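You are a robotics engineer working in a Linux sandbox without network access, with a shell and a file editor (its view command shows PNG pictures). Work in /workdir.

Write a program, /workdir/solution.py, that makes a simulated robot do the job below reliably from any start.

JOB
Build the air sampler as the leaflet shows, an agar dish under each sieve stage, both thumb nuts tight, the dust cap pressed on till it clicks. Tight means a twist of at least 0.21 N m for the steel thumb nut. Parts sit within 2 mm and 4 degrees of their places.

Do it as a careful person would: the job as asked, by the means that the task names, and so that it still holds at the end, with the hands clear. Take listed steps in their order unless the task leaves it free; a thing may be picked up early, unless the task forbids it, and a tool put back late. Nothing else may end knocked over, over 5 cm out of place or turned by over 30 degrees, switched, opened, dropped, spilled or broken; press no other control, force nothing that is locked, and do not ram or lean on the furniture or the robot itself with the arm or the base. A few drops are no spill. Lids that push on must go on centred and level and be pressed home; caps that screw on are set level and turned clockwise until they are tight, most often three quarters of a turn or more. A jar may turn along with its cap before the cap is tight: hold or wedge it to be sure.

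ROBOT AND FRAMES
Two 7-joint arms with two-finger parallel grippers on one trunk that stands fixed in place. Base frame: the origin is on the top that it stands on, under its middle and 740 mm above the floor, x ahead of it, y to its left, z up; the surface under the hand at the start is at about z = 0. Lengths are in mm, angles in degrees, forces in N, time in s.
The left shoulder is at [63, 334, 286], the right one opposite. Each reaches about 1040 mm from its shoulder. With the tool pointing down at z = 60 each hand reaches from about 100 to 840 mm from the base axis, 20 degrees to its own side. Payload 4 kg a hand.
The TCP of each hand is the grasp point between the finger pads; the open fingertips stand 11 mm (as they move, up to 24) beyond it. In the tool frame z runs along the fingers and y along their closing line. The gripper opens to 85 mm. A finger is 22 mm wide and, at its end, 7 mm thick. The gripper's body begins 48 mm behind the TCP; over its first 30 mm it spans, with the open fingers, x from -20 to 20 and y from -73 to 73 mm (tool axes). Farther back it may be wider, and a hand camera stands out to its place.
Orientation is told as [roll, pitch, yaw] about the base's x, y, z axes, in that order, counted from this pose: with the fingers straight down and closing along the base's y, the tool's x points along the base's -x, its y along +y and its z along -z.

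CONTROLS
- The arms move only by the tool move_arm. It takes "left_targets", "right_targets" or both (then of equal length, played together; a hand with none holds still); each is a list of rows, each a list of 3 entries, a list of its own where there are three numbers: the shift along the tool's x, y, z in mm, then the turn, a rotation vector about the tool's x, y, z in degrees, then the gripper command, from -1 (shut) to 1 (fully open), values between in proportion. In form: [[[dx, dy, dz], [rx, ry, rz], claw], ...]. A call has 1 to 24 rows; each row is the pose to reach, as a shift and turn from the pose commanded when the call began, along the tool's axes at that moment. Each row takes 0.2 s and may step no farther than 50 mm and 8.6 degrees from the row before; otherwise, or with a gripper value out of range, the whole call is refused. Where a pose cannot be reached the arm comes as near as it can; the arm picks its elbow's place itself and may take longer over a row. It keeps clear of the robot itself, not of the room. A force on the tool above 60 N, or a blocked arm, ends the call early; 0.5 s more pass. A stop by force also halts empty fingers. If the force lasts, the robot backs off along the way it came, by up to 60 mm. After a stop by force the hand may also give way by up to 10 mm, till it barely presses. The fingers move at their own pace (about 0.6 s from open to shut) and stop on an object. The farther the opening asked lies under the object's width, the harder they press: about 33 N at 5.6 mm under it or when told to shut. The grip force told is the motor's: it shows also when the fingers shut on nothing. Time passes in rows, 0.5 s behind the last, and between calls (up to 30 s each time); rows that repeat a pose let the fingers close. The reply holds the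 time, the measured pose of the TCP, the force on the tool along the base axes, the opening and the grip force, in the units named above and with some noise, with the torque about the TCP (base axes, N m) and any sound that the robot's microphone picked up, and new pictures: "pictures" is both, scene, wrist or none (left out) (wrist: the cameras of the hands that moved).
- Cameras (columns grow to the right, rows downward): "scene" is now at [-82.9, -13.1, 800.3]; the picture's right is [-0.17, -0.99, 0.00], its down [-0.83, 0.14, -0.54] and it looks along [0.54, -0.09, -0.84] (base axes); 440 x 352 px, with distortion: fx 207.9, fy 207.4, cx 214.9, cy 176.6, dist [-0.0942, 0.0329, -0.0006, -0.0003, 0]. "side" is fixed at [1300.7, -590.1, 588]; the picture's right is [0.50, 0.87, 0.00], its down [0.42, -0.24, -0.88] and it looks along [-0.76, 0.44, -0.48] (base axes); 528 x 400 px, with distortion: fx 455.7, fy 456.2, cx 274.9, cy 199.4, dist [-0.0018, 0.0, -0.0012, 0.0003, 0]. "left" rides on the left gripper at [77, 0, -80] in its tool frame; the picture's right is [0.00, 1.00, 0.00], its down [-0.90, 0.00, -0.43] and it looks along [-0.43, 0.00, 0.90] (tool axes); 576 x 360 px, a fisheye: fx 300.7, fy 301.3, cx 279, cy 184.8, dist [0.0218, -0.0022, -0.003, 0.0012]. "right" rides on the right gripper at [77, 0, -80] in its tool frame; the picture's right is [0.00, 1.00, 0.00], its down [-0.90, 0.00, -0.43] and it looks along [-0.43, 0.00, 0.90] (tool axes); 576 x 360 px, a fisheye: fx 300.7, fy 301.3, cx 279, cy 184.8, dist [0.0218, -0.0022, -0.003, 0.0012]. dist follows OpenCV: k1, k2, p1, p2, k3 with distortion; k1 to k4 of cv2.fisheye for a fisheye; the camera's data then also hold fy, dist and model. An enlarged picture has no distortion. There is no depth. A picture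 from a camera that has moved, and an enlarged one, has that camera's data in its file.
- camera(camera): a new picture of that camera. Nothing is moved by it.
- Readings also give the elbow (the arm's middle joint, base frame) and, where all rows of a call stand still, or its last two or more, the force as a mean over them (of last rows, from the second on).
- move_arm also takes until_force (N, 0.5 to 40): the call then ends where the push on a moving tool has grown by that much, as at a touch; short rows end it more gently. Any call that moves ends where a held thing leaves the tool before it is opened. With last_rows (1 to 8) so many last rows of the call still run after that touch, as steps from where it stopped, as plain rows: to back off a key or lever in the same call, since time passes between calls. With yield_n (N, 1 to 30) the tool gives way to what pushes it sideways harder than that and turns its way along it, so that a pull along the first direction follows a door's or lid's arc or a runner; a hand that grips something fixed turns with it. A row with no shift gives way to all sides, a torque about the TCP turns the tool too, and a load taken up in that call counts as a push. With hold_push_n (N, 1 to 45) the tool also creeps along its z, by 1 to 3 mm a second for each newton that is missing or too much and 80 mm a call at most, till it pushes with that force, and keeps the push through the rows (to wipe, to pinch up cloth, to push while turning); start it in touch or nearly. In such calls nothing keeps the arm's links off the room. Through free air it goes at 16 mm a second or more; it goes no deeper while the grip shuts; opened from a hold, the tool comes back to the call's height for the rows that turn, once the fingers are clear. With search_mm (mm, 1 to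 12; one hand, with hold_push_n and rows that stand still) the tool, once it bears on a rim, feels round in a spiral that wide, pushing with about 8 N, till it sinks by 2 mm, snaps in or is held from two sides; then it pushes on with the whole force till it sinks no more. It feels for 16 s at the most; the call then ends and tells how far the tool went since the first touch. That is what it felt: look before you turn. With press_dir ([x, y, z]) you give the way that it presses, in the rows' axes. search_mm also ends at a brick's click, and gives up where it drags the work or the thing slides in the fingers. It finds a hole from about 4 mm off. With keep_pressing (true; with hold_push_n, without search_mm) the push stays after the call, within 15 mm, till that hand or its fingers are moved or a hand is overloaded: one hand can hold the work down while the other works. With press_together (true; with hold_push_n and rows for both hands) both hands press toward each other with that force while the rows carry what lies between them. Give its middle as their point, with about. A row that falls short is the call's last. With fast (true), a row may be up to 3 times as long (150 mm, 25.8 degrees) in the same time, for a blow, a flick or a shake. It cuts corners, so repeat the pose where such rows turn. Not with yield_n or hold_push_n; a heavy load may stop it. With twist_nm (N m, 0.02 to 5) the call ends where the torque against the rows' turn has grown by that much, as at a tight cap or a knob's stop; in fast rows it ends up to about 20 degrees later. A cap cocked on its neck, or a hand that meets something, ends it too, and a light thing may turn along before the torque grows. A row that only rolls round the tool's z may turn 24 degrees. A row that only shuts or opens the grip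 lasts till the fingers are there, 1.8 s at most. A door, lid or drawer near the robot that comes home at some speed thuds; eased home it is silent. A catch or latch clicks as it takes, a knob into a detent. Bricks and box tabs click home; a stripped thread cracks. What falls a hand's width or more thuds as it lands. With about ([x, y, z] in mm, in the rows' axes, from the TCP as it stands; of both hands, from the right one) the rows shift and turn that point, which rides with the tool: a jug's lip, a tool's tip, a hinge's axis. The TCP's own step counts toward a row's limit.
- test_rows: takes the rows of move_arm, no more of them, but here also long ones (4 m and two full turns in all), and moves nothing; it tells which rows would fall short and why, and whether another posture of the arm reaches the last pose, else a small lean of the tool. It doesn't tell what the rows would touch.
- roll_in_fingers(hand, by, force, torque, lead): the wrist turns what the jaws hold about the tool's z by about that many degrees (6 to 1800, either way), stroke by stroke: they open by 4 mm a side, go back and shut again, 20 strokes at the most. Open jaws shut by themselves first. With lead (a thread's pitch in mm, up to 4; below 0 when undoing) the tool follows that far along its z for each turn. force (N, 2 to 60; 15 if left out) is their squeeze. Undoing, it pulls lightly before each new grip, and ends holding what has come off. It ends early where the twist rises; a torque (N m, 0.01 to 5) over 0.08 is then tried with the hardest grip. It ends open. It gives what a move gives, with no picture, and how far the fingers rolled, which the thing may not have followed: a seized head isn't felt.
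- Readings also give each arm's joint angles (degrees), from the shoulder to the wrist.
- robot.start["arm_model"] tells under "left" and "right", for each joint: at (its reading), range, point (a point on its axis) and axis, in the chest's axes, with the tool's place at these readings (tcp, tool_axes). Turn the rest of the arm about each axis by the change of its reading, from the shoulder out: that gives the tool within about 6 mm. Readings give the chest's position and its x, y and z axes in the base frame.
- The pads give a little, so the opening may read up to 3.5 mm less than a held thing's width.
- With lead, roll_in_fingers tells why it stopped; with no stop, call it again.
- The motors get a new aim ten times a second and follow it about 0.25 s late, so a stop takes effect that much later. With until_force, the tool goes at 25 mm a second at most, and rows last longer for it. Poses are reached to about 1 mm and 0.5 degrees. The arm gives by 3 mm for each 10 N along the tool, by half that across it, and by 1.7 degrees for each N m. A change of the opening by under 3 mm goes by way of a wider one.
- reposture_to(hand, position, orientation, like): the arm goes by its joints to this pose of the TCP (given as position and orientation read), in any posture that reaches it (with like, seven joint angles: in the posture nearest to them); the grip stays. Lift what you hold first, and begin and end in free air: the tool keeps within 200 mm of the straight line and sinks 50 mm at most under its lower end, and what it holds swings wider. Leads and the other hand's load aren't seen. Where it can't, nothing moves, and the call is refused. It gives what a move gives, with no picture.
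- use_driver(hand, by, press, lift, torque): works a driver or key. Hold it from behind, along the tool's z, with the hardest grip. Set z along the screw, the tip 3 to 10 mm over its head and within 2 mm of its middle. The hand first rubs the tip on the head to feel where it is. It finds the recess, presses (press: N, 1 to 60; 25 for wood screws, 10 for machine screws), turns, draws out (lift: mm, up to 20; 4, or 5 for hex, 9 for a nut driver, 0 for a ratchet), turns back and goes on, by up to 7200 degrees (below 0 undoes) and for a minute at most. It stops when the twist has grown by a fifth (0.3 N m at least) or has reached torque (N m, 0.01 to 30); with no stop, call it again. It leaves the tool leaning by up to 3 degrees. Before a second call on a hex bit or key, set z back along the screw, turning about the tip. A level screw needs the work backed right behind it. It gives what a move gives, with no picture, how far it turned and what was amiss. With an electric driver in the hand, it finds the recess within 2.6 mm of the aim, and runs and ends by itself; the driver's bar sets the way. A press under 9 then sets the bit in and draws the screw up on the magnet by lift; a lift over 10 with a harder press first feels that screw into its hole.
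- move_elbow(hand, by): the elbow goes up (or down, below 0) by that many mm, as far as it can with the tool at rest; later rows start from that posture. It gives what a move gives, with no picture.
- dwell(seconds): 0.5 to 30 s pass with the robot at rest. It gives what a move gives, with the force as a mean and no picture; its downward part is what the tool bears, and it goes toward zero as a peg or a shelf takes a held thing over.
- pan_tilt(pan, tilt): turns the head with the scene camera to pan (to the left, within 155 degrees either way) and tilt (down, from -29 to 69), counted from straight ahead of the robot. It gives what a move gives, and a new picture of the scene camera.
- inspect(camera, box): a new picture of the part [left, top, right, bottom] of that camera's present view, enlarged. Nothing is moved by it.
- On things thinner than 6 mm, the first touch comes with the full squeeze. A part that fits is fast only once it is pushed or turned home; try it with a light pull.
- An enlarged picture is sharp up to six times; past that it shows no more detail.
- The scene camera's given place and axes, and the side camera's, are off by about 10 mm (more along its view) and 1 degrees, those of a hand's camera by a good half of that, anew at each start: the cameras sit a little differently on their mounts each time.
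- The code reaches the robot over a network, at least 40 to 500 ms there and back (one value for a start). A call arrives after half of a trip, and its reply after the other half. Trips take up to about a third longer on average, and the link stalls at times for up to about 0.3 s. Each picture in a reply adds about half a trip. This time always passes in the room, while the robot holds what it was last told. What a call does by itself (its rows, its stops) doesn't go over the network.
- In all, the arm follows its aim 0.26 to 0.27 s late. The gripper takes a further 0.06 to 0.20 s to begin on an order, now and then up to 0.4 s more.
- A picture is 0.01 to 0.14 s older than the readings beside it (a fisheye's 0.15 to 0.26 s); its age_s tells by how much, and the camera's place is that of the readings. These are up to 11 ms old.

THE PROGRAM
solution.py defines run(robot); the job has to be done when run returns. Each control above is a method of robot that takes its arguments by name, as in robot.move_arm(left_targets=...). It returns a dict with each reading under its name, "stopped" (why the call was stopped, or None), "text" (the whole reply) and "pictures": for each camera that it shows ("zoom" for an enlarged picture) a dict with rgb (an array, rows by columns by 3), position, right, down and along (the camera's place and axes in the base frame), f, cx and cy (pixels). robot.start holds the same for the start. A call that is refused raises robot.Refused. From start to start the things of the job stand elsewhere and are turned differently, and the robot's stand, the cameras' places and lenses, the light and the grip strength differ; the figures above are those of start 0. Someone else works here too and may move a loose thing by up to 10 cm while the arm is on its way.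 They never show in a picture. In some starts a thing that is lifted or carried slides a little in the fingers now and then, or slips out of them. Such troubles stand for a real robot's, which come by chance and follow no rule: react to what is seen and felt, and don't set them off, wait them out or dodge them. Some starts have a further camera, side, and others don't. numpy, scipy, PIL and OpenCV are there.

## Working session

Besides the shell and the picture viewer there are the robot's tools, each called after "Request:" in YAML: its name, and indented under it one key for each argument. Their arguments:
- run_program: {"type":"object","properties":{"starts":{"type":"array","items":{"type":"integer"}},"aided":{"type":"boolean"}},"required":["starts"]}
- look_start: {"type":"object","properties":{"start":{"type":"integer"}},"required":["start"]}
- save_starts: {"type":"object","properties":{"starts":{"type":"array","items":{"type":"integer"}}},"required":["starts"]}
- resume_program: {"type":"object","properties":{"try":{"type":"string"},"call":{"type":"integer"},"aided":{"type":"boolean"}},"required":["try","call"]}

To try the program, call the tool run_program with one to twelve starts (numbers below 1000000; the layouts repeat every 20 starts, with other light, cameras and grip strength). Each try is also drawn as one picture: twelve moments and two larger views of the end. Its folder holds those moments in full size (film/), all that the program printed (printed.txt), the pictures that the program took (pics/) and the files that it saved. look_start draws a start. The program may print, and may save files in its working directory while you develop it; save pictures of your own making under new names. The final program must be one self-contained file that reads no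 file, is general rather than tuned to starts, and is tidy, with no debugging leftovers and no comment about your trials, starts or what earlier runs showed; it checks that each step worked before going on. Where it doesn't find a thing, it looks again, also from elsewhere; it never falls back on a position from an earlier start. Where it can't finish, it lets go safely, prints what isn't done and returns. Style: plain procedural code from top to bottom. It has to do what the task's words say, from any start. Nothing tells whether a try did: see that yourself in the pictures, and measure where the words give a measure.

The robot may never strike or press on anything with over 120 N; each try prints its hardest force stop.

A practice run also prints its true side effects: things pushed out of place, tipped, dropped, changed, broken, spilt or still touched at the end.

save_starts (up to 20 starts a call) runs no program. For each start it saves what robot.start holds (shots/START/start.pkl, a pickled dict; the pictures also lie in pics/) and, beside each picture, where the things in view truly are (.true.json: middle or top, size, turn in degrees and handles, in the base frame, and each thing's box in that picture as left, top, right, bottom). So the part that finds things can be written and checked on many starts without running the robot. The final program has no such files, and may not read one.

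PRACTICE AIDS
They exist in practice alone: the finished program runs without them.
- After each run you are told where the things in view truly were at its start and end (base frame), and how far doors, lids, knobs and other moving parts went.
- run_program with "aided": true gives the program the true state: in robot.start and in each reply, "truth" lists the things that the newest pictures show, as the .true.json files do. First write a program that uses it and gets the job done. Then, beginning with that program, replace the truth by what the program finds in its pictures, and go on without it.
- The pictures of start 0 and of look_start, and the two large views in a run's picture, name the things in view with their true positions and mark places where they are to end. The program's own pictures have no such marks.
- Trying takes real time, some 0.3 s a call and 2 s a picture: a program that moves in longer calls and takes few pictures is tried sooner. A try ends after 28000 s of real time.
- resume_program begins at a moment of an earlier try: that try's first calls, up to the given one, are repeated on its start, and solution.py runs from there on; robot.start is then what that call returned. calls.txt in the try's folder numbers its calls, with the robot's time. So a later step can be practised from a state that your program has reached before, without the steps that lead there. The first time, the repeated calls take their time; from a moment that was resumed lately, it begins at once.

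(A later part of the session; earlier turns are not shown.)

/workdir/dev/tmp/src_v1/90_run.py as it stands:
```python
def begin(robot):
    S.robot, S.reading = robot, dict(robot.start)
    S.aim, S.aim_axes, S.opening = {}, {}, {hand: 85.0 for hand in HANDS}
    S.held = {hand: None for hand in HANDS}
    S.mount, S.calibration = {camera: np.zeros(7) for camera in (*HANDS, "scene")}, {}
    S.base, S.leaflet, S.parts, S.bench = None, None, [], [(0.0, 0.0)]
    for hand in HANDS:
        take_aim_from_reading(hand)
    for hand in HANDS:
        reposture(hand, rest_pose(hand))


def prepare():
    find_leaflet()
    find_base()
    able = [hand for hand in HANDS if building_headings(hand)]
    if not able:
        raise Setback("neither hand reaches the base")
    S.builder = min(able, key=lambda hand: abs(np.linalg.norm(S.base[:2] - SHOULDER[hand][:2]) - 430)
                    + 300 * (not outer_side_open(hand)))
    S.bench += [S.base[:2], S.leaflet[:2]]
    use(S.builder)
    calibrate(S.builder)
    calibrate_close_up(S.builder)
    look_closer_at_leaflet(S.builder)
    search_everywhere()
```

```bash
cd /workdir/dev; cat src/60_handle.py
```

```text
# ---------------------------------------------------------------- picking up

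def backed_off(poses, distance):
    return poses - distance * np.concatenate([tool_axes(poses)[..., 2], 0 * poses[..., :2]], -1)


def foot_of(part):
    """Where the part would stand if it were set upright about the height at which the pads take it."""
    taken = (KINDS[part.kind].grip + 6) * UP[:3]
    return placed(taken, part.place) - taken


def grasp_poses(part, headings, lean, cramped=False):
    """Poses with the pads on the part's axis and the fingers' lowest corner at its gripping height.

    To right a part, the fingers also keep behind its far side, on which it is to be set down.
    """
    kind, side = KINDS[part.kind], -1 if lean < 0 else 1
    grip = kind.high_grip if cramped else kind.grip
    poses = np.c_[np.zeros((len(headings), 3)), headings, np.full(len(headings), lean)]
    axes = tool_axes(poses)
    ahead = -side * 11 * max(1 - abs(lean) / 45, 0) ** 2
    if lean == RIGHTING_LEAN:
        ahead = min(TOPPLED[part.kind].front - 2.5, 11) - 22 * np.cos(np.radians(lean))
    corner = foot_of(part) + grip * UP[:3] + ahead * compass(poses[:, 3])
    poses[:, :3] = corner + side * 11 * axes[..., 0] - fingertip(kind.width) * axes[..., 2]
    return poses


def grasps(hand, part, lean, skew=0, cramped=False):
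    """Clear grasps of the part with this lean, the roomiest first.

    Skew turns the fingers off the yoke's length. A cramped grasp takes the part high up, with little room to spare.
    """
    kind, things = KINDS[part.kind], obstacles(hand, [part], other_parked=True)
    headings = np.arange(0.0, 360, 5 if cramped else 10)
    if kind.half_length:
        headings = part.place[3] + np.unique([0] if lean == RIGHTING_LEAN else [skew, -skew, 180 + skew, 180 - skew])
    width = kind.width / np.cos(np.radians(skew)) + 22 * np.tan(np.radians(skew))
    found = []
    for pose in grasp_poses(part, headings, lean, cramped):
        way = np.array([backed_off(pose, distance) for distance in (0, 20, 45, 80, LOOK_BACK)] + [pose + 45 * UP])
        arm = posture(hand, way)
        if not arm.good.all():
            continue
        for spare in (8, 5) if cramped else (16, 8):
            gap = min(clearance(hand, way, width + spare, things).min(), clearance(hand, way[4:5], 85.0, things)[0])
            if gap > (0.5 if cramped else 4):
                found.append(SimpleNamespace(hand=hand, pose=pose, opening=width + spare, skew=skew, cramped=cramped,
                                             merit=min(gap, 25) + spare - 0.06 * arm.turned[0] * (not cramped)))
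                break
    return sorted(found, key=lambda grasp: -grasp.merit)


def spoilt(grasp):
    """Whether much the same grasp has failed twice."""
    return sum(other.hand == grasp.hand and other.pose[4] == grasp.pose[4] and abs(wrap(other.pose[3] - grasp.pose[3])) < 28
               and np.linalg.norm(other.pose[:3] - grasp.pose[:3]) < 15 for other in S.failed_grasps) > 1


def grasp_choices(part):
    """Grasps by preference: one that rights a toppled part, upright by the building hand, else leaning as little as may be."""
    skews = (0, 15, 30, 42) if part.kind == "yoke" else (0,)
    options = list(product(HANDS, (0, 8, -8, 16, -16, 24, -24, 32, -32, 40, 48, 55), skews, (False, True)))
    if part.kind in TOPPLED and on_bench(part):
        options += [(hand, RIGHTING_LEAN, 0, False) for hand in HANDS]

    def effort(option):
        hand, lean, skew, cramped = option
        awkward = -20 if lean == RIGHTING_LEAN else abs(lean) + skew + 100 * cramped
        return awkward + (0 if hand == S.builder else 10 if outer_side_open(hand) else 200)

    for hand, lean, skew, cramped in sorted(options, key=effort):
        yield from [grasp for grasp in grasps(hand, part, lean, skew, cramped) if not spoilt(grasp)][:3]


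def approach(part):
    """Brings a hand to where it looks down its fingers at the part, and gives the grasp."""
    for grasp in islice(grasp_choices(part), 9):
        if grasp.hand not in S.calibration:
            search(grasp.hand)
        use(grasp.hand)
        try:
            travel(grasp.hand, backed_off(grasp.pose, LOOK_BACK), 85.0)
            return grasp
        except Blocked:
            continue
    if doubtful(part):
        forget(part)
    S.failed_grasps.clear()
    raise Setback(f"the {part.name} cannot be reached")


def close_up(hand, kind, place):
    size = KINDS[kind]
    return zoom(hand, place[:3] + size.height / 2 * UP[:3], max(size.radius, size.half_length, size.height / 2) + 14)


def locate(hand, part, reach):
    """Measures the part's place in a close picture. Tells whether it is within reach of where it was thought."""
    view, upturned = close_up(hand, part.kind, part.place), "upturned " + part.kind
    place = fit(view, part.kind, part.place, reach, turn=4.0 * (KINDS[part.kind].half_length > 0))
    score = support(view, part.kind, place)
    if upturned in kinds_sought() and name_by_looks(view, upturned, place):
        if support(view, upturned, fit(view, upturned, place, 2.5)) - KINDS[upturned].least > score - KINDS[part.kind].least:
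            return False
    found = score > CLEAR_SUPPORT - 0.07 * on_bench(part) - 0.05 * (part.kind in TOPPLED)
    if found:
        part.place = place
    return found


def pick_up(part):
    """Takes the part off the bench and gives the grasp by which it is held."""
    grasp, kind = approach(part), KINDS[part.kind]
    hand, heading, lean = grasp.hand, grasp.pose[3], grasp.pose[4]
    if standing(part):
        take_stock(hand, part.place, 125)
    elif not locate(hand, part, 12):
        lose_track(part)
        raise Setback(f"the {part.name} is not where it was")
    if not known(part):
        search_near(hand, part.place)
        raise Setback(f"the {part.name} is not where it was")
    choices = [choice for choice in grasps(hand, part, lean, grasp.skew, grasp.cramped)
               if abs(wrap(choice.pose[3] - heading)) < 25]
    if not choices or KINDS[part.kind] is not kind:
        raise Setback(f"the {part.name} needs another grasp")
    grasp, yaw = choices[0], part.place[3]
    S.failed_grasps.append(grasp)
    for distance in (40 if part.kind == "cone" else 34, LOOK_BACK):
        glide(hand, backed_off(grasp.pose, distance), grasp.opening)
        if locate(hand, part, 12 if lying(part.kind) else 6):
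            break
    else:
        lose_track(part)
        raise Setback(f"the {part.name} is not where it was")
    heading = grasp.pose[3] + (wrap(2 * (part.place[3] - yaw)) / 2 if kind.half_length else 0)
    pose = grasp_poses(part, [heading], lean, grasp.cramped)[0]
    settle(hand, backed_off(pose, kind.height - kind.grip + 6), 1.2)
    if feel_along(hand, pose, 7.0, 3.0):
        raise Setback(f"the fingers met something on the way to the {part.name}")
    width = set_fingers(hand, 0.0)[hand + "_gripper_width"]
    if not -4 < width - kind.width < (12 if grasp.skew else 2):
        raise Setback(f"the fingers closed to {width:.0f} mm on the {part.name}")
    hold_as_placed(hand, part, place_at(*foot_of(part), part.place[3] if lying(part.kind) else heading))
    S.held[hand].origin[1] = 0.0
    S.failed_grasps.clear()
    forget(part)
    glide(hand, pose + 30 * UP, speed=12.0)
    return grasp


# ---------------------------------------------------------------- putting down

def look_at_load(hand):
    """Measures how the part sits between the fingers. It is taken to have slid or tipped only if that fits clearly better."""
    kind, expected = S.held[hand].part.kind, held_place(hand)
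    view, turn = close_up(hand, kind, expected), 3.0 * (kind in OBLONGS)
    tip = tipping(kind, measured(hand)[1][:, 1])
    place = fit(view, kind, expected, 2.5, turn=turn)
    place = better_of(view, kind, place, fit(view, kind, expected - 2 * ALONG_Z, 6.0, 6.0, turn / 3))
    if support(view, kind, place) < CLEAR_SUPPORT + 0.1:
        place = better_of(view, kind, place, fit(view, kind, expected - 2 * ALONG_Z, 5.0, 6.0, tip=tip))
    hold_as_placed(hand, S.held[hand].part, place)


def better_of(view, kind, plain, other):
    return other if support(view, kind, other) > support(view, kind, plain) + 0.04 else plain


def carry_pose(held, spot, heading):
    """The pose that holds the part upright with its underside at the spot."""
    upright = held.axes[:, 2]
    lean = max(np.degrees(np.arctan2(upright[0], -upright[2])), LEAST_LEAN)
    pose = np.r_[0.0, 0.0, 0.0, heading, lean if abs(lean) > 1.0 else 0.0]
    pose[:3] = spot[:3] - tool_axes(pose) @ held.origin
    return pose


def tip_forward(held):
    """Has a toppled part carried, and so set down, a quarter turn nearer to upright."""
    lie = TOPPLED[held.part.kind]
    held.part.kind, held.origin, held.axes = lie.righted, held.origin + held.axes @ lie.origin, held.axes @ lie.axes
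    if lie.righted in TOPPLED:
        held.axes = held.axes @ TOPPLED[lie.righted].axes.T
        held.origin = held.origin - held.axes @ TOPPLED[lie.righted].origin


def release(hand, z):
    """Lets go of the part, which stands at this height, and lifts the fingers off it."""
    part, place = S.held[hand].part, held_place(hand)
    part.place, S.held[hand] = place_at(*place[:2], z, place[3]), None
    S.parts.append(part)
    set_fingers(hand, S.reading[hand + "_gripper_width"] + 14)
    glide(hand, S.aim[hand] + 38 * UP, speed=15.0)


def free_spots(hand):
    """Free spots on the bench for the held part, with headings, from which it can be righted or else be taken upright."""
    held, things = S.held[hand], obstacles(hand)
    kind, opening = KINDS[held.part.kind], S.reading[hand + "_gripper_width"] + 14
    takers, leans = ({S.builder, hand}, (RIGHTING_LEAN, 0)) if held.part.kind in TOPPLED else ({S.builder}, (0,))
    spots = lattice((-100, -600, 0), (900, 600, 0), 25)[:, :3]
    spots = spots[Delaunay(np.array(S.bench)).find_simplex(spots[:, :2]) >= 0]
    room = distances(spots + 5 * UP[:3], things).min(1) - max(kind.radius, kind.half_length)
    costs = (0.15 * np.abs(np.linalg.norm(spots - SHOULDER[S.builder] * [1, 1, 0], axis=1) - 430)
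             + 0.03 * np.linalg.norm(spots - S.aim[hand][:3], axis=1) - np.minimum(room, 55))
    for lean in leans:
        offered = []
        for spot, turn in product(spots[np.argsort(costs)][room[np.argsort(costs)] > 8], (0, 30, -30, 60, -60, 90, -90, 120, -120)):
            if len(offered) == 5 or any(np.linalg.norm(spot - other) < 60 for other in offered):
                continue
            pose = carry_pose(held, spot, bearing(spot - SHOULDER[hand]) + turn)
            way = np.array([pose, pose + 60 * UP])
            there = SimpleNamespace(kind=held.part.kind, place=place_at(*spot, bearing(tool_axes(pose) @ held.axes[:, 0])))
            if (posture(hand, way).good.all() and clearance(hand, way, opening, things, held).min() > 10
                    and any(grasps(taker, there, lean) for taker in takers)):
                offered.append(spot)
                yield spot, pose[3]


def set_aside(hand):
    """Puts the held part down on a free piece of bench or, with no way to one, on what is right below it."""
    for spot, heading in free_spots(hand):
        try:
            travel(hand, carry_pose(S.held[hand], spot + 16 * UP[:3], heading))
        except Blocked:
            continue
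        feel_along(hand, carry_pose(S.held[hand], spot - 8 * UP[:3], heading), 3.0, 2.0)
        release(hand, 0.0)
        return
    part = S.held[hand].part
    feel_along(hand, S.aim[hand] - (held_place(hand)[2] + 8) * UP, 3.0, 2.0)
    release(hand, held_place(hand)[2])
    lose_track(part)
    raise Setback(f"there is no free spot for the {part.name}")
```

```bash
cd /workdir/dev; cat src/40_see.py
```

```text
# ---------------------------------------------------------------- pictures

def enlarge(camera, box):
    """A pinhole picture of a part of a camera's view."""
    picture = S.robot.inspect(camera=camera, box=[int(value) for value in box])["pictures"]["zoom"]
    left, _, right = np.linalg.svd(np.array([picture["right"], picture["down"], picture["along"]], float).T)
    return SimpleNamespace(camera=camera, rgb=np.asarray(picture["rgb"], np.float32), f=picture["f"],
                           position=np.array(picture["position"], float), axes=left @ right,
                           middle=np.array([picture["cx"], picture["cy"]]))


def zoom(hand, target, radius):
    """An enlarged picture of what lies within the radius round the target."""
    lens = S.lens[hand]
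    position, axes = measured(hand)
    looking = axes @ rotation([0, -CAMERA_PITCH, 0]) @ rotation([0, 0, 90])
    raw = SimpleNamespace(camera=hand, position=position + axes @ CAMERA_IN_TOOL, axes=looking, f=1.0, middle=0.0)
    slope = project(raw, target[:3])
    steepness = max(np.linalg.norm(slope), 1e-6)
    middle = np.array([lens["cx"], lens["cy"]]) + lens["f"] * np.arctan(steepness) * slope / steepness
    half = max(36.0, lens["f"] * np.arctan(radius / np.linalg.norm(target[:3] - raw.position)))
    size = np.array(lens["rgb"].shape[1::-1])
    low, high = np.clip(middle - half, 0, size), np.clip(middle + half, 0, size)
    if (high - low).min() < 24:
        raise Setback(f"the {hand} camera does not face its target")
    view = enlarge(hand, (*low, *high))
    view.tool, view.opening = (position, axes), S.reading[hand + "_gripper_width"]
    return view


def eye(view, mount=None):
    """The camera's place, corrected for how it sits on its mount."""
    return view.position + view.axes @ (S.mount[view.camera] if mount is None else mount)[:3]


def project(view, points, mount=None):
    """Pixels of points. A mount holds the camera's shift, its turn and its lens's error in percent."""
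    mount = S.mount[view.camera] if mount is None else mount
    local = (points - eye(view, mount)) @ (view.axes @ rotation(mount[3:6]))
    slope = local[..., :2] / np.maximum(local[..., 2:], 1.0)
    steepness = np.linalg.norm(slope, axis=-1, keepdims=True) + 1e-9
    angle = np.minimum(np.arctan(steepness) * (1 + mount[6] / 100), 1.5)
    return view.middle + view.f * slope * np.tan(angle) / steepness


def inside(view, pixels, margin=2.0):
    return ((pixels >= margin) & (pixels < np.array(view.rgb.shape[1::-1]) - 1 - margin)).all(-1)


def sample(image, pixels):
    spots = pixels.reshape(-1, pixels.shape[-2] if pixels.ndim > 1 else 1, 2).astype(np.float32)
    values = cv2.remap(image, spots, None, cv2.INTER_LINEAR, borderMode=cv2.BORDER_REPLICATE)
    return values.reshape(*pixels.shape[:-1], -1)


def pixels_per_mm(view, point):
    return view.f / ((point[:3] - view.position) @ view.axes[:, 2])


def top_view(view, image, centre, half, step):
    """The level plane through the centre as seen in the image, and which of it is in view."""
    ticks = np.arange(-half, half + step / 2, step)
    xs, ys = np.meshgrid(centre[0] + ticks[::8], centre[1] + ticks[::8])
    coarse = project(view, np.stack([xs, ys, np.full_like(xs, centre[2])], -1)).astype(np.float32)
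    shrink = np.array([[0.125, 0, 0], [0, 0.125, 0]])
    pixels = cv2.warpAffine(coarse, shrink, (len(ticks),) * 2, flags=cv2.INTER_LINEAR | cv2.WARP_INVERSE_MAP,
                            borderValue=(-1e4, -1e4))
    return cv2.remap(image, pixels, None, cv2.INTER_LINEAR, borderMode=cv2.BORDER_REPLICATE), inside(view, pixels)


def edge_field(image, faint):
    """Edges as doubled-angle vectors, of about length 1 where they are clear, whatever their sign."""
    gx, gy = (cv2.Sobel(image, cv2.CV_32F, *order, scale=0.125) for order in ((1, 0), (0, 1)))
    xx, yy, xy = (gx * gx).mean(-1), (gy * gy).mean(-1), (gx * gy).mean(-1)
    around = cv2.dilate(xx + yy, np.ones((3, 3)))
    return np.stack([xx - yy, 2 * xy], -1) / (around + faint ** 2)[..., None]


def hue_and_saturation(view, rgb):
    """With the light's colour taken out; the bench, which fills most of a picture, is bluish grey."""
    light = np.median(view.rgb[::8, ::8].reshape(-1, 3), axis=0) / BENCH_TINT
    hue, saturation = [], []
    for colour in (rgb / (light / light.max()), rgb):
        hsv = cv2.cvtColor(colour.astype(np.float32).reshape(-1, 1, 3), cv2.COLOR_RGB2HSV).reshape(rgb.shape)
        hue.append(hsv[..., 0])
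        saturation.append(hsv[..., 1])
    return hue[0], np.minimum(*saturation)


# ---------------------------------------------------------------- outlines of the things

def ring(radius, z, weight=1.0, centre=(0.0, 0.0), gap=1.5):
    """A circular edge as rows of point, tangent and weight."""
    out = compass(np.linspace(0, 360, max(int(2 * np.pi * radius / gap), 32), endpoint=False))
    return np.c_[[*centre, z] + radius * out, np.cross(UP[:3], out), np.full(len(out), weight)]


def rectangle(half_length, half_width, z, gap=2.0):
    """A level rectangle; its short sides weigh as much as its long ones."""
    corners = np.array([[1, 1, 0], [-1, 1, 0], [-1, -1, 0], [1, -1, 0]]) * [half_length, half_width, 0] + [0, 0, z]
    sides = []
    for start, end in zip(corners, np.roll(corners, -1, 0)):
        length = np.linalg.norm(end - start)
        points = np.linspace(start, end, int(length / gap))[1:-1]
        sides.append(np.c_[points, np.tile(np.r_[(end - start) / length, 2 * half_width / length], (len(points), 1))])
    return np.vstack(sides)


def outline_of(kind):
    rings = [ring(*corner) for corner in SECTIONS.get(kind, []) if corner[2]]
    if kind == "yoke":
        rings = [ring(9.0, 10.0, 0.5)] + [ring(5.0, 10.0, 0.3, (x, 0)) for x in (-ROD_OFFSET, ROD_OFFSET)]
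    return np.vstack(rings + ([rectangle(*OBLONGS[kind])] if kind in OBLONGS else []))


def solid_of(kind):
    """The section as a mask with ten cells to the mm, and a free margin of 1 mm underneath."""
    corners = np.round((np.array(SECTIONS[kind])[:, :2] + [0, 1]) * 100).astype(np.int32)
    return cv2.resize(cv2.fillPoly(np.zeros((6000, 3300), np.uint8), [corners + 5], 255), (330, 600), interpolation=cv2.INTER_AREA)


def add_toppled(kind, upright, angle, righted, least=0.35):
    """Adds the kind that a part becomes by toppling; its underside goes up on the side of its x."""
    axes, section, size = rotation([0, -angle, 0]), np.array(SECTIONS[upright]), KINDS[upright]
    corners = np.vstack([ring(radius, z)[:, :3] for radius, z, _ in section]) @ axes.T
    waist = section[section[:, 0] > section[:, 0].max() - 0.3, 1].mean() * axes[:, 2]
    origin = -np.array([waist[0], 0.0, corners[:, 2].min()])
    corners, outline = corners + origin, OUTLINES[upright]
    TOPPLED[kind] = SimpleNamespace(upright=upright, righted=righted, axes=axes, origin=origin, front=corners[:, 0].max())
    OUTLINES[kind] = np.c_[origin + outline[:, :3] @ axes.T, outline[:, 3:6] @ axes.T, outline[:, 6]]
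    middle, half_length = waist[2] + origin[2], np.abs(corners[:, 0]).max() if angle < 180 else 0.0
    KINDS[kind] = Kind(size.radius, corners[:, 2].max(), 2 * section[:, 0].max(), max(middle - 11, 2.5),
                       max(middle - 5, min(middle + 1, 10.0)), half_length, least)


OUTLINES = {kind: outline_of(kind) for kind in (*SECTIONS, *OBLONGS)}
SOLIDS = {kind: solid_of(kind) for kind in SECTIONS}
TOPPLED = {}
add_toppled("lying cone", "cone", 113, "cone")
for flat_kind, least_upturned in (("dish", 0.585), ("stage", 0.46), ("nut", 0.5), ("cap", 0.5)):
    add_toppled("lying " + flat_kind, flat_kind, 90, flat_kind)
    add_toppled("upturned " + flat_kind, flat_kind, 180, "lying " + flat_kind, least_upturned)


def upright_kind(kind):
    return TOPPLED[kind].upright if kind in TOPPLED else kind


def lies_of(kind):
    """The kinds that a part of this kind may be after a fall, the upright one first."""
    return [upright_kind(kind)] + [other for other in TOPPLED if upright_kind(other) == upright_kind(kind)]


def lying(kind):
    return kind in TOPPLED and KINDS[kind].half_length > 0


def behind_fingers(view, points):
    position, axes = view.tool
    rays = (points + np.linspace(0, 0.9, 19)[:, None, None] * (eye(view) - points) - position) @ axes
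    beside = np.abs(rays[..., 1]) - view.opening / 2
    return ((np.abs(rays[..., 0]) < 13) & (beside > -1) & (beside < 18) & (rays[..., 2] < fingertip(view.opening) + 1)).any(0)


def flanks(kind, seen_from):
    """The straight lines along which a lying part's walls turn away from the eye."""
    lie, rows = TOPPLED[kind], []
    seen_from, section = (seen_from - lie.origin) @ lie.axes, np.array(SECTIONS[lie.upright])
    for (radius, z, _), (next_radius, next_z, _) in zip(section, section[1:]):
        if z - next_z > 6:
            slope = (next_radius - radius) / (next_z - z)
            cosine = (radius + slope * (seen_from[2] - z)) / np.hypot(*seen_from[:2])
            for out in compass(bearing(seen_from) + np.array([1, -1]) * np.degrees(np.arccos(np.clip(cosine, -1, 1)))):
                ends = lie.origin + np.array([radius * out + z * UP[:3], next_radius * out + next_z * UP[:3]]) @ lie.axes.T
                along = (ends[1] - ends[0]) / np.linalg.norm(ends[1] - ends[0])
                rows += [[*point, *along, 3.0] for point in np.linspace(*ends, int((z - next_z) / 1.5))]
    return rows


def facing(view, kind, place):
    """The rows of the outline that the thing itself does not hide from the view."""
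    outline, seen_from = OUTLINES[kind], (eye(view) - place[:3]) @ place_axes(place)
    if kind in OBLONGS:
        return outline
    if lying(kind):
        outline = np.vstack([outline, flanks(kind, seen_from)])
    sight = seen_from - outline[:, :3]
    sight /= np.linalg.norm(sight, axis=1, keepdims=True)
    rays = outline[:, :3] + np.r_[0.5:8:0.5, 8:50:2][:, None, None] * sight
    if kind in TOPPLED:
        rays = (rays - TOPPLED[kind].origin) @ TOPPLED[kind].axes
    cells = 10 * np.stack([np.hypot(rays[..., 0], rays[..., 1]), rays[..., 2] + 1], -1)
    return outline[(sample(SOLIDS[upright_kind(kind)], cells) < 190).all((0, 2))]


def outline_in(view, kind, place):
    """The outline as the view shows it: points in the thing's frame, pixels, normals, weights and the share in view."""
    outline = facing(view, kind, place)
    points = placed(outline[:, :3], place)
    pixels = project(view, points)
    along = project(view, placed(outline[:, :3] + 0.1 * outline[:, 3:6], place)) - pixels
    normals = along[:, ::-1] * [1, -1] / (np.linalg.norm(along, axis=1, keepdims=True) + 1e-9)
    shown = inside(view, pixels) & ~behind_fingers(view, points)
    return SimpleNamespace(points=outline[shown, :3], pixels=pixels[shown], normals=normals[shown],
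                           weights=outline[shown, 6], share=outline[shown, 6].sum() / max(outline[:, 6].sum(), 1))


def agreement(view, seen, pixels, scale):
    """How well the picture's edges at these pixels run along the outline's, point by point."""
    blur = 0.6 if scale < 3 else 0.9
    fields = view.__dict__.setdefault("edges", {})
    if blur not in fields:
        fields[blur] = edge_field(cv2.GaussianBlur(view.rgb, (0, 0), blur), FAINT_EDGE / (0.4 + blur))
    x, y = seen.normals.T
    return (sample(fields[blur], pixels) * np.c_[x * x - y * y, 2 * x * y]).sum(-1)


def support(view, kind, place):
    """How well the picture's edges bear out a thing at a place, from 0 to about 1."""
    seen, scale = outline_in(view, kind, place), pixels_per_mm(view, place)
    if seen.share < 0.5:
        return 0.0
    slack = np.array([-1, 0, 1])[:, None, None] * max(0.2 * scale, 1.0)
    return np.average(agreement(view, seen, seen.pixels + slack * seen.normals, scale).max(0), weights=seen.weights) * np.sqrt(seen.share)


def best_of(view, kind, place, changes):
    """Tries all these changes of the place, and gives the place that the picture's edges bear out best."""
    seen = outline_in(view, kind, place)
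    if seen.share < 0.3:
        return place
    pick = slice(None, None, 1 + len(seen.points) // 300)
    seen = SimpleNamespace(**{name: getattr(seen, name)[pick] for name in ("points", "pixels", "normals", "weights")})
    slopes = np.array([project(view, placed(seen.points, place + step)) - seen.pixels for step in np.eye(6)], np.float32)
    scores = [agreement(view, seen, seen.pixels + np.tensordot(batch, slopes, 1), pixels_per_mm(view, place)) @ seen.weights
              for batch in np.array_split(changes.astype(np.float32), 1 + len(changes) // 2000)]
    return place + changes[np.argmax(np.concatenate(scores))]


def changes_along(*ways):
    """All combinations of steps along the ways, each given as a direction, a reach and a step."""
    ticks = np.meshgrid(*[np.arange(-round(reach / step), round(reach / step) + 1) * step for _, reach, step in ways])
    return np.stack(ticks, -1).reshape(-1, len(ways)) @ np.array([direction for direction, _, _ in ways])


def edge_matches(view, kind, place, window):
    """For the outline's points, the nearest clear edge within the window (mm) along their normals."""
    seen, scale = outline_in(view, kind, place), pixels_per_mm(view, place)
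    seen.view, normals = view, seen.normals
    if len(normals) < 8:
        return seen
    offsets = np.arange(-8, 9) * max(window * scale, 2.0) / 7
    smooth = cv2.GaussianBlur(view.rgb, (0, 0), max(0.6, 0.1 * scale))
    spots = seen.pixels[:, None] + offsets[:, None] * normals[:, None]
    aside = 0.25 * scale * (normals[:, ::-1] * [1, -1])[:, None]
    rise = sum(sample(smooth, spots + step * aside + 0.5 * normals[:, None])
               - sample(smooth, spots + step * aside - 0.5 * normals[:, None]) for step in (-1, 0, 1)) / 3
    strength = np.sqrt((rise ** 2).mean(-1)) * scale
    before, middle, after = strength[:, :-2], strength[:, 1:-1], strength[:, 2:]
    merit = (middle > before) * (middle >= after) * np.sqrt(middle) * np.exp(-1.5 * (offsets[1:-1] / offsets[-2]) ** 2)
    rows, best = np.arange(len(normals)), merit.argmax(1)
    before, middle, after = before[rows, best], middle[rows, best], after[rows, best]
    shift = offsets[best + 1] + 0.5 * (offsets[1] - offsets[0]) * (after - before) / np.maximum(2 * middle - before - after, 1e-6)
    seen.pixels = seen.pixels + (merit[rows, best] > 0)[:, None] * shift[:, None] * normals
    seen.weights = (merit[rows, best] > 0) * np.sqrt(seen.weights) * middle / np.hypot(middle, 4 * FAINT_EDGE) / scale
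    return seen


def misfit(match, place, mount=None):
    """How far the outline lies from its matched edges, in mm, eased for strays and scaled for least squares."""
    gaps = ((project(match.view, placed(match.points, place), mount) - match.pixels) * match.normals).sum(1)
    gaps = gaps * match.weights / EDGE_ERROR
    return np.sign(gaps) * np.sqrt(np.log1p(gaps ** 2) * 40 / max(len(gaps), 40))


def refine(views, kind, place, spread, windows):
    """The place that best fits the edges in the views. The spread tells how far each figure may stray."""
    expected, spread = place, np.array(spread, float)
    free = spread > 0
    place = np.array(place, float)
    for window in windows:
        matches = [edge_matches(view, kind, place, window) for view in views]

        def residuals(values):
            place[free] = values
            return np.concatenate([misfit(match, place) for match in matches] + [(values - expected[free]) / spread[free]])

        place[free] = least_squares(residuals, place[free], method="lm", max_nfev=80).x
    return place


def towards_eye(view, place):
    """The change of a place that raises it by 1 mm and leaves it where it is in the picture."""
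    sight = eye(view) - place[:3]
    return np.r_[sight / sight[2], 0.0, 0.0, 0.0]


def tipping(kind, axis):
    """The change of a place that tips it by one degree about a level axis through its top."""
    return np.r_[np.cross(KINDS[kind].height * UP[:3], np.radians(axis)), 0.0, axis[:2]]


def fit(view, kind, place, reach, rise=0.0, turn=0.0, tip=None):
    """The place of a thing that may be off by so much sideways, in height, in yaw, and tipped as given."""
    scale = pixels_per_mm(view, place)
    step, size = max(0.25, 1.0 / scale), np.abs(OUTLINES[kind][:, :2]).max()
    depth_step = 1.5 * step * (eye(view)[2] - place[2]) / size
    for share, coarseness in ((1.0, 1.4), (0.2, 1.0)):
        ways = [(ALONG_X, max(share * reach, 3 * step), coarseness * step), (ALONG_Y, max(share * reach, 3 * step), coarseness * step)]
        if rise:
            ways.append((towards_eye(view, place), max(share * rise, depth_step / 2), coarseness * depth_step / 2))
        if turn:
            ways.append((ABOUT_Z, share * turn, np.degrees(coarseness * step / size)))
        if tip is not None:
            ways.append((tip, 15.0 * share, np.degrees(2 * coarseness * step / size)))
        place = best_of(view, kind, place, changes_along(*ways))
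    spread = np.array([1.0, 1.0, 2.0 * (rise > 0), 1.0 * (turn > 0)] + [2.0 * (tip is not None)] * 2)
    return refine([view], kind, place, spread * max(1.0, 6 / scale), (1.8 * step, 1.4 * step))


def fit_freely(view, other, kind, place):
    """The place of a thing that may be tipped any way: the other view tells how far it is from the first."""
    step, size = max(0.4, 1.0 / pixels_per_mm(view, place)), np.abs(OUTLINES[kind][:, :2]).max()
    spread = (2, 2, 4, 2.0 * (KINDS[kind].half_length > 0), 5, 5)
    for reach, rise, tip in ((1.6, 16, 16), (0.8, 4, 6)):
        sideways = [(ALONG_X, reach, step), (ALONG_Y, reach, step)]
        tips = [(tipping(kind, axis), tip, np.degrees(1.5 * reach / size)) for axis in np.eye(3)[:2]]
        place = best_of(view, kind, place, changes_along(*sideways, *tips))
        place = best_of(other, kind, place, changes_along(*sideways, (towards_eye(view, place), rise, 1.0)))
        place = refine([view, other], kind, place, spread, (3 * step, 1.5 * step))
    return place


# ---------------------------------------------------------------- finding things

def peaks_of(total, step, half, least):
    """The peaks of a top view within reach of its middle, the highest first: row, column and offset of each."""
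    peaks = np.argwhere((total == cv2.dilate(total, np.ones((int(15 / step),) * 2))) & (total > least))
    peaks = peaks[np.argsort(-total[tuple(peaks.T)])]
    offsets = np.c_[(peaks[:, ::-1] - (len(total) - 1) / 2) * step, np.zeros(len(peaks))]
    return [(*peak, offset) for peak, offset in zip(peaks, offsets) if np.abs(offset).max() <= half]


def odd_spots(view, kind, centre, half):
    """Where something of about this kind's size stands out from the bench, away from all that is known."""
    step, radius, things = 2.0, KINDS[kind].radius, obstacles(view.camera, [S.stray])
    image, seen = top_view(view, view.rgb, centre + radius * UP[:3], 8 * step * np.ceil((half + 60) / step / 8), step)
    odd = np.linalg.norm(image - cv2.medianBlur(image.astype(np.uint8), 75), axis=-1)
    odd = cv2.GaussianBlur(np.minimum(odd, 40) * seen, (0, 0), 0.5 * radius / step)
    for _, _, offset in peaks_of(odd, step, half, 14):
        middle = centre + offset + radius * UP[:3]
        ray = middle + np.arange(-radius, 200, 4)[:, None] * towards_eye(view, middle)[:3]
        if distances(ray, things).min() > 3 and not behind_fingers(view, middle[None])[0]:
            yield centre + offset


def lying_at(view, kind, spot):
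    """The place near the spot that suits a lying part best, sought in a coarse picture."""
    radius = KINDS[kind].radius
    factor = min(28 / radius / pixels_per_mm(view, spot), 1.0)
    coarse = SimpleNamespace(**vars(view))
    coarse.rgb = cv2.resize(view.rgb, None, fx=factor, fy=factor, interpolation=cv2.INTER_AREA)
    coarse.f, coarse.middle, coarse.edges = factor * view.f, factor * (view.middle + 0.5) - 0.5, {}
    changes = changes_along(*[(way, 0.7 * max(radius, KINDS[kind].half_length), radius / 20) for way in (ALONG_X, ALONG_Y)])
    places = [best_of(coarse, kind, place_at(*spot, yaw), changes) for yaw in np.arange(0, 360, 7.5)]
    places = [fit(view, kind, place, 2.0, turn=6.0) for place in sorted(places, key=lambda place: -support(coarse, kind, place))[:4]]
    return max(places, key=lambda place: support(view, kind, place))


def likely_places(view, kind, centre, half, count):
    """The places near the centre where the edges on the thing's top fit best, by trying them all."""
    if lying(kind):
        return [lying_at(view, kind, spot) for spot in islice(odd_spots(view, kind, centre[:3], half), 3)]
    oblong = kind in OBLONGS
    outline = rectangle(*OBLONGS[kind], 1.0) if oblong else np.vstack([ring(*circle, gap=0.5) for circle in TOP_RINGS[kind]])
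    step = max(1.5, half / 150) if oblong else max(0.5, half / 320)
    reach = int(np.linalg.norm(outline[:, :2], axis=1).max() / step) + 3
    size = 8 * step * np.ceil((half + (110 if oblong else 30)) / step / 8)
    fields = view.__dict__.setdefault("planes", {})
    for z in np.unique(outline[:, 2].round()):
        if (z, size, *centre[:3]) not in fields:
            smooth = cv2.GaussianBlur(view.rgb, (0, 0), max(0.3, 0.5 * step * pixels_per_mm(view, centre)))
            image, seen = top_view(view, smooth, centre[:3] + [0, 0, z], size, step)
            fields[z, size, *centre[:3]] = edge_field(image, FAINT_EDGE * min(step, 1.0)) * seen[..., None]
    yaws, totals = np.arange(0, 180, 2.5) if oblong else [0.0], []
    for yaw in yaws:
        turned, total = rotation([0, 0, yaw]), 0.0
        cells = np.round(outline[:, :3] @ turned.T / step).astype(int) + reach
        doubled = 2 * np.radians(bearing(outline[:, 3:6]) + yaw + 90)
        for z in np.unique(outline[:, 2].round()):
            level = outline[:, 2].round() == z
            for layer, wave in enumerate((np.cos, np.sin)):
                kernel = np.zeros((2 * reach + 1,) * 2)
                np.add.at(kernel, (cells[level, 1], cells[level, 0]), (wave(doubled) * outline[:, 6])[level] / outline[:, 6].sum())
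                total = total + cv2.filter2D(fields[z, size, *centre[:3]][..., layer], -1, kernel)
        totals.append(cv2.GaussianBlur(total, (0, 0), 0.7))
    total, best = np.max(totals, 0), np.argmax(totals, 0)
    return [place_at(*(centre[:3] + offset), yaws[best[i, j]]) for i, j, offset in peaks_of(total, step, half, 0.1)[:count]]


def colour_at(view, place, radius, z):
    """The median colour on a circle round the thing's axis."""
    return np.median(sample(view.rgb, project(view, placed(ring(radius, z)[:, :3], place))), axis=0)


def richest_tint(view, place, radii, z):
    """The hue and saturation of the most coloured quarter of these circles, which glare has bleached least."""
    colours = sample(view.rgb, project(view, placed(np.vstack([ring(radius, z)[:, :3] for radius in radii]), place)))
    saturation = hue_and_saturation(view, colours)[1]
    return hue_and_saturation(view, np.median(colours[saturation >= np.percentile(saturation, 75)], axis=0))


def stage_name(hue, richness):
    name = min(STAGE_HUES, key=lambda colour: abs(wrap(hue - STAGE_HUES[colour])))
    return name if richness > (0.3 if name == "blue" else 0.16) else None


def name_of_toppled(view, kind, place):
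    upright, size = upright_kind(kind), KINDS[kind]
    hue, richness = richest_tint(view, place, np.array([0.2, 0.4, 0.6]) * size.radius, size.height / 2)
    if upright == "stage":
        return stage_name(hue, richness)
    if upright == "dish":
        suits = 15 < hue < 75 and richness > 0.1 and (richness < 0.45 or lying(kind))
    else:
        suits = hue_and_saturation(view, colour_at(view, place, 0.75 * size.radius, 0.7 * size.height))[1] < 0.3
    return upright if suits else None


def name_by_looks(view, kind, place):
    """The name of the thing, if its colours suit the kind."""
    if kind in TOPPLED:
        return name_of_toppled(view, kind, place)
    radius, z = {"stage": (20.7, 26), "dish": (11, 10), "cone": (22, 20), "yoke": (13, 10), "nut": (9, 15), "cap": (8, 16)}[kind]
    face, bench = colour_at(view, place, radius, z), np.median(view.rgb[::8, ::8])
    saturation = hue_and_saturation(view, face)[1]
    coloured = saturation > 0.22 or face.max() > 240
    if kind == "stage":
        return stage_name(*richest_tint(view, place, (18, 19.5, 21, 22.5, 24), 23)) if coloured else None
    if kind == "dish":
        hue, richness = richest_tint(view, place, (8, 11, 13.5, 15.5), 10)
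        rim_hue, rim_saturation = hue_and_saturation(view, colour_at(view, place, 22, 13))
        rimmed = place[2] == 0 and abs(wrap(rim_hue - 30)) < 50 and rim_saturation > 0.5 * saturation
        suits = coloured and richness > 0.1 and 20 < hue < 75 and not rimmed
    elif kind == "yoke":
        suits = face.mean() < 0.75 * bench
    elif kind == "cap":
        suits = saturation < 0.15 and min(face.mean(), colour_at(view, place, 2, z).mean()) > min(1.1 * bench, 245)
    else:
        suits = max(saturation, hue_and_saturation(view, colour_at(view, place, *TOP_RINGS[kind][0]))[1]) < 0.3
    return kind if suits else None


def sightings(view, kind, centre, half, count=8):
    """The things of one kind that the view shows near the centre."""
    found = []
    for place in likely_places(view, kind, centre, half, count):
        name = name_by_looks(view, kind, place)
        if name is not None:
            if kind in OBLONGS:
                place = refine([view], kind, place, (2, 2, 0, 2, 0, 0), (2.5, 1.5))
            found.append(SimpleNamespace(kind=kind, name=name, place=place, view=view, score=support(view, kind, place)))
    return found


def leaflet_in(view):
    """How well the leaflet's coloured drawings fit the view at best, and the middle of its lower edge there."""
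    step, half, slope = 6.0, 1056.0, np.radians(LEAFLET_SLOPE)
    hue, saturation = hue_and_saturation(view, view.rgb)
    paper = np.clip(5 * (view.rgb[..., 0] / np.percentile(view.rgb[..., 0], 35) - 1.25), 0, 1) * (saturation < 0.25)
    layers = []
    for colour, _, up in LEAFLET_SPOTS:
        ink = np.exp(-(wrap(hue - STAGE_HUES[colour]) / (25 if colour in COLOURS[:2] else 14)) ** 2)
        ink = ink * np.clip(5 * saturation - 1.2, 0, 1)
        image, seen = top_view(view, np.dstack([ink, paper]).astype(np.float32), UP[:3] * up * np.sin(slope), half, step)
        ink, around = (cv2.GaussianBlur(image[..., i] * seen, (0, 0), blur / step) for i, blur in enumerate((12, 25)))
        layers.append(np.sqrt(np.minimum(ink, 0.4)) * np.minimum(3 * around, 1))
    best = (0.0, None)
    for yaw in np.arange(0, 360, 2.5):
        total = 0.0
        for layer, (_, along, up) in zip(layers, LEAFLET_SPOTS):
            dx, dy, _ = (along * compass(yaw) + up * np.cos(slope) * compass(yaw + 90)) / step
            total = total + cv2.warpAffine(layer, np.array([[1, 0, -dx], [0, 1, -dy]]), layer.shape) / len(layers)
        _, score, _, (i, j) = cv2.minMaxLoc(total)
        if score > best[0]:
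            best = (score, place_at(i * step - half, j * step - half, yaw=yaw))
    return best
```

```bash
cd /workdir/dev; cat src/70_build.py src/90_run.py
```

```text
# ---------------------------------------------------------------- building

def building_headings(hand):
    """The headings in which the hand fits down between the tie rods, the easiest first."""
    headings = S.base[3] + np.array([40.0, -40.0, 140.0, -140.0])
    arms = [posture(hand, np.array([np.r_[S.base[:2], z, heading, 0] for z in (50, 150, 250)])) for heading in headings]
    return [headings[i] for i in np.argsort([arm.turned[0] for arm in arms]) if arms[i].good.all()]


def fitted(kind):
    return [part for part in S.parts if part.fitted and part.kind == kind]


def seat_for(kind):
    """Where the next part of this kind belongs, how far above that it first meets something, and the hand's heading."""
    hand, stages = S.builder, fitted("stage")
    below = stages[-1].place if stages else S.base
    heading = building_headings(hand)[0]
    if kind in ("dish", "stage", "cone"):
        centre = below[:2] + np.clip(S.base[:2] - below[:2], -0.5, 0.5)
        return np.r_[centre, SEAT_Z + STAGE_PITCH * len(stages)], 5.0 if kind == "dish" else 13.0, heading
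    cone = fitted("cone")[0]
    along = min((S.base[3], S.base[3] + 180), key=lambda turn: posture(hand, np.r_[S.base[:2], 190, turn, 0]).turned)
    if kind == "yoke":
        return np.r_[(cone.place[:2] + S.base[:2]) / 2, COLLAR_Z], 26.0, along
    if kind == "nut":
        rod = rod_places()[len(fitted("nut"))]
        return np.r_[rod[:2], NUT_Z], 9.0, bearing(rod - SHOULDER[hand]) + 100
    return np.r_[cone.place[:2], cone.place[2] + KINDS["cone"].height - 12], 12.0, heading


def in_place(part):
    """Whether the part sits level in its place; a nut or the cap need only rest there, to be turned or pressed home."""
    if part.kind in TOPPLED:
        return False
    kind, (seat, entry, heading) = KINDS[part.kind], seat_for(part.kind)
    above = part.place[2] - seat[2] - (entry if part.kind in ("nut", "cap") else 0)
    askew = abs(wrap(2 * (part.place[3] - heading))) / 2 if kind.half_length else 0
    return (np.linalg.norm(part.place[:2] - seat[:2]) < 2.5 and part.place[2] > seat[2] - 2.5 and above < 1.5
            and askew < 4 and kind.radius * np.radians(np.hypot(*part.place[4:])) < 1.3)


def ease_off(hand):
    """Takes the push off what the hand bears on: the arm gives by 0.3 mm for each newton."""
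    take_aim_from_reading(hand)
    for _ in range(3):
        push = S.reading[hand + "_contact_force"][2]
        if abs(push) > 3.0:
            follow(hand, [S.aim[hand] + 0.3 * push * UP] * 2)
            take_aim_from_reading(hand)


def line_up(hand, seat, entry, heading):
    """Holds the part just over where it first meets something, and gives the pose that has it on its seat."""
    look_at_load(hand)
    pose = carry_pose(S.held[hand], seat, heading)
    settle(hand, pose + (entry + 2.5) * UP)
    return pose


def lower_onto(hand, seat, pose):
    """Lowers the held part onto its seat, feeling round for it if need be. Tells whether it got there.

    The yoke may bind on the studs while it is held, and slides home once it is let go.
    """
    push = np.clip(0.4 * S.reading[hand + "_gripper_force"], 5.0, 9.0)
    feel_along(hand, pose - 6 * UP, push, 1.0)
    bound = S.held[hand].part.kind == "yoke"
    if held_place(hand)[2] - seat[2] > (4.0 if bound else 1.3):
        follow(hand, [S.aim[hand]] * 4, hold_push_n=push, search_mm=4.0)
    home = held_place(hand)[2] - seat[2] < (8.0 if bound else 1.3)
    ease_off(hand)
    return home


def turned_clockwise(pose, angles):
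    return pose - np.asarray(angles, float)[..., None] * [0.0, 0.0, 0.0, 1.0, 0.0]


def start_thread(hand, seat, pose):
    """Sets the held nut on its stud and turns it under a light push. Tells whether it then holds against a pull."""
    if not feel_along(hand, pose + 3 * UP, 4.0, 0.7):
        return False
    for half in np.split(turned_clockwise(S.aim[hand], np.linspace(7.5, 210, 28)), 2):
        if follow(hand, half, hold_push_n=4.0, twist_nm=0.15)["stopped"]:
            break
    ease_off(hand)
    holds = feel_along(hand, S.aim[hand] + 11 * UP, 4.0, 0.5)
    ease_off(hand)
    return holds


def press_on(hand, seat, pose):
    """Presses the held cap onto the inlet, no harder than the grip bears. Tells whether it went down on it."""
    S.clicked = False
    feel_along(hand, pose - 9 * UP, 17.0, 1.2)
    home = held_place(hand)[2] - seat[2] < 1.5
    ease_off(hand)
    return home


def put_in_place(hand):
    """Fits the held part, lets go of it, and looks whether it sits where it should."""
    part = S.held[hand].part
    seat, entry, heading = seat_for(part.kind)
    fit_on = {"nut": start_thread, "cap": press_on}.get(part.kind, lower_onto)
    for _ in range(3):
        travel(hand, carry_pose(S.held[hand], seat + (entry + 12) * UP[:3], heading))
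        if fit_on(hand, seat, line_up(hand, seat, entry, heading)):
            break
        glide(hand, S.aim[hand] + (seat[2] + entry + 12 - held_place(hand)[2]) * UP, speed=8.0)
    else:
        raise Setback(f"the {part.name} does not go into its place")
    if part.kind == "nut":
        release(hand, held_place(hand)[2])
    else:
        release(hand, seat[2])
        if not (locate(hand, part, 4) and in_place(part)):
            lose_track(part)
            raise Setback(f"the {part.name} is not in its place")
    part.fitted = True


def choose(name):
    """The loose part of this name to take next: a surely seen one near the base that has given no trouble."""
    if name not in [part.name for part in loose_parts()]:
        search_everywhere(name)
    parts = [part for part in loose_parts() if part.name == name]
    if not parts:
        raise Hopeless(f"no {name} is to be seen")
    return min(parts, key=lambda part: np.linalg.norm(part.place[:2] - S.base[:2]) + 200 * part.failures
               + 600 * doubtful(part) + 5000 * standing(part))


def room_to_grasp(part):
    grasp = next(grasp_choices(part), None)
    return 0.0 if grasp is None else grasp.merit if grasp.cramped else np.inf


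def hemmed_in(part):
    """Whether the part would be harder to grasp once the yoke is fitted."""
    parts, now = S.parts, room_to_grasp(part)
    yoke = SimpleNamespace(kind="yoke", place=S.base + COLLAR_Z * ALONG_Z, fitted=True)
    S.parts = [other for other in parts if other.kind != "yoke"] + [yoke]
    later = room_to_grasp(part)
    S.parts = parts
    return later < now


def make_room():
    for part in loose_parts():
        if part.kind in ("nut", "cap") and part.failures < 2 and hemmed_in(part):
            part.failures += 1
            set_aside(pick_up(part).hand)


def fetch_and_fit(name):
    """Takes a part to its place. One that is toppled, or that the building hand cannot take squarely, is first put right."""
    part = choose(name)
    part.failures += 1
    if in_place(part):
        part.fitted = True
        return
    for _ in range(7):
        level = standing(part)
        grasp = pick_up(part)
        if level and grasp.hand == S.builder and grasp.pose[4] == 0 and not grasp.cramped:
            put_in_place(grasp.hand)
            return
        if grasp.pose[4] == RIGHTING_LEAN:
            tip_forward(S.held[grasp.hand])
        set_aside(grasp.hand)
    raise Setback(f"the {name} cannot be taken upright")


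def press_top(hand, part, force):
    """Presses on a fitted part with the shut fingers, and notes how high it stands."""
    reach = KINDS[part.kind].height + fingertip(0.0)
    top = np.r_[part.place[:2], part.place[2] + reach, bearing(part.place[:3] - SHOULDER[hand]), 0.0]
    travel(hand, top + 20 * UP)
    set_fingers(hand, 0.0)
    if not feel_along(hand, top - 18 * UP, force, 1.2):
        raise Setback(f"the {part.name} is not where it was fitted")
    ease_off(hand)
    part.place[2] = measured(hand)[0][2] - reach
    glide(hand, S.aim[hand] + 25 * UP, speed=10.0)


def tighten(hand, pose):
    """Turns the nut between the fingers on in small steps, and gives the greatest twist that it bore."""
    twist = 0.0
    for angle in np.arange(3.0, 61, 3):
        twist = max(twist, follow(hand, [turned_clockwise(pose, angle)] * 2)[hand + "_torque"][2])
        if twist > FIRM_TWIST:
            break
    return twist


def screw_home(index):
    """Runs a nut down its stud stroke by stroke, tightens it, and feels whether it sits on the yoke.

    Fingers that slip on the knurl before the twist is firm still take the nut a little farther with each stroke.
    """
    hand, nut, rod = S.builder, fitted("nut")[index], rod_places()[index]
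    low = SimpleNamespace(kind="nut", place=place_at(*rod[:2], NUT_Z + 1.5))
    pose, opening = grasp_poses(low, [bearing(rod - SHOULDER[hand]) + 75], 0)[0], KINDS["nut"].width + 11
    travel(hand, pose + 30 * UP, opening)
    settle(hand, pose + 22 * UP, 0.8)
    if feel_along(hand, pose, 7.0, 3.0):
        raise Setback("the fingers met something on the way to the nut")
    twists, seated = [0.0], nut.place[2] < NUT_Z + 1.5
    for stroke in range(30):
        glide(hand, pose)
        if abs(set_fingers(hand, 0.0)[hand + "_gripper_width"] - KINDS["nut"].width) > 4:
            raise Setback("the nut is not between the fingers")
        if seated:
            twists.append(tighten(hand, pose))
            seated = twists[-1] > SEATED_TWIST
        else:
            reply = follow(hand, turned_clockwise(pose, np.linspace(0, 150, 21)), twist_nm=SEATED_TWIST)
            seated = bool(reply["stopped"]) or stroke > 14
        set_fingers(hand, opening)
        if max(twists) > FIRM_TWIST or sum(twist > TIGHT_TWIST for twist in twists) >= 5:
            break
    glide(hand, S.aim[hand] + 32 * UP, speed=12.0)
    press_top(hand, nut, 3.0)
    if max(twists) <= TIGHT_TWIST or nut.place[2] > NUT_Z + 1.5:
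        raise Setback("the nut is not tight on the yoke")
    print(f"nut {index + 1} is tight: it bears {max(twists):.2f} N m")


def press_home():
    """Presses harder on the cap if it has not clicked yet."""
    if not S.clicked:
        press_top(S.builder, fitted("cap")[0], 35.0)
    if not S.clicked:
        raise Setback("the cap has not clicked")
    print("the cap has clicked")


# ---------------------------------------------------------------- recovering

def withdraw(hand):
    """Frees the hand from whatever its fingers stand round or on."""
    take_aim_from_reading(hand)
    if clearance(hand, S.aim[hand][None], 85.0, obstacles(hand))[0] < 15:
        if S.held[hand] is None:
            set_fingers(hand, max(S.opening[hand], S.reading[hand + "_gripper_width"] + 10))
        glide(hand, backed_off(S.aim[hand], 45), speed=10.0)


def recover():
    """After a setback: frees the hands, puts down what they hold, and finds what has fallen."""
    for hand in HANDS:
        withdraw(hand)
        if wound_up(hand):
            unwind(hand)
        if S.held[hand] is not None:
            set_aside(hand)
    if S.stray is not None:
        find_stray()


def persist(step, *arguments, attempts=8):
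    """Carries out a step, starting afresh after each setback."""
    for attempt in range(attempts):
        try:
            if attempt:
                recover()
            return step(*arguments)
        except (Setback, S.robot.Refused) as setback:
            print(setback)
    raise Hopeless("too many setbacks")


# ---------------------------------------------------------------- the job

def begin(robot):
    S.robot, S.reading = robot, dict(robot.start)
    S.lens = robot.start["pictures"]
    S.aim, S.aim_axes, S.rests, S.opening = {}, {}, {}, {hand: 85.0 for hand in HANDS}
    S.held, S.stray, S.fallen, S.failed_grasps, S.clicked = {hand: None for hand in HANDS}, None, [], [], False
    S.mount, S.calibration = {camera: np.zeros(7) for camera in (*HANDS, "scene")}, {}
    S.base, S.leaflet, S.parts, S.bench = None, None, [], [(0.0, 0.0)]
    for hand in HANDS:
        take_aim_from_reading(hand)


def raise_arms():
    for hand in HANDS:
        reposture(hand, rest_pose(hand))


def choose_builder():
    able = [hand for hand in HANDS if building_headings(hand)]
    if not able:
        raise Setback("neither hand reaches the base")
    S.builder = min(able, key=lambda hand: abs(np.linalg.norm(S.base[:2] - SHOULDER[hand][:2]) - 430)
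                    + 300 * (not outer_side_open(hand)))
    S.bench += [S.base[:2], S.leaflet[:2]]


def prepare():
    """Finds the leaflet, the base and the parts, and calibrates the building hand's camera."""
    for step in (raise_arms, find_leaflet, find_base, choose_builder):
        persist(step, attempts=2)
    for step in (use, calibrate, calibrate_close_up, look_closer_at_leaflet):
        persist(step, S.builder, attempts=3)
    search_everywhere()


def clear_hands():
    recover()
    for hand in HANDS:
        park(hand)


def run(robot):
    begin(robot)
    work = [(f"fit the {name}", fetch_and_fit, name) for name in STEPS[:-1]]
    work.insert(STEPS.index("yoke"), ("move what the yoke would hem in", make_room))
    work += [(f"tighten nut {index + 1}", screw_home, index) for index in (0, 1, 0)]
    work += [("fit the cap", fetch_and_fit, "cap"), ("press the cap till it clicks", press_home)]
    try:
        prepare()
        while work:
            persist(*work[0][1:])
            work.pop(0)
    except Hopeless as reason:
        print(f"Not done ({reason}):", ", ".join(step[0] for step in work))
    try:
        persist(clear_hands, attempts=3)
    except Hopeless:
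        print("Not done: park the hands")
```

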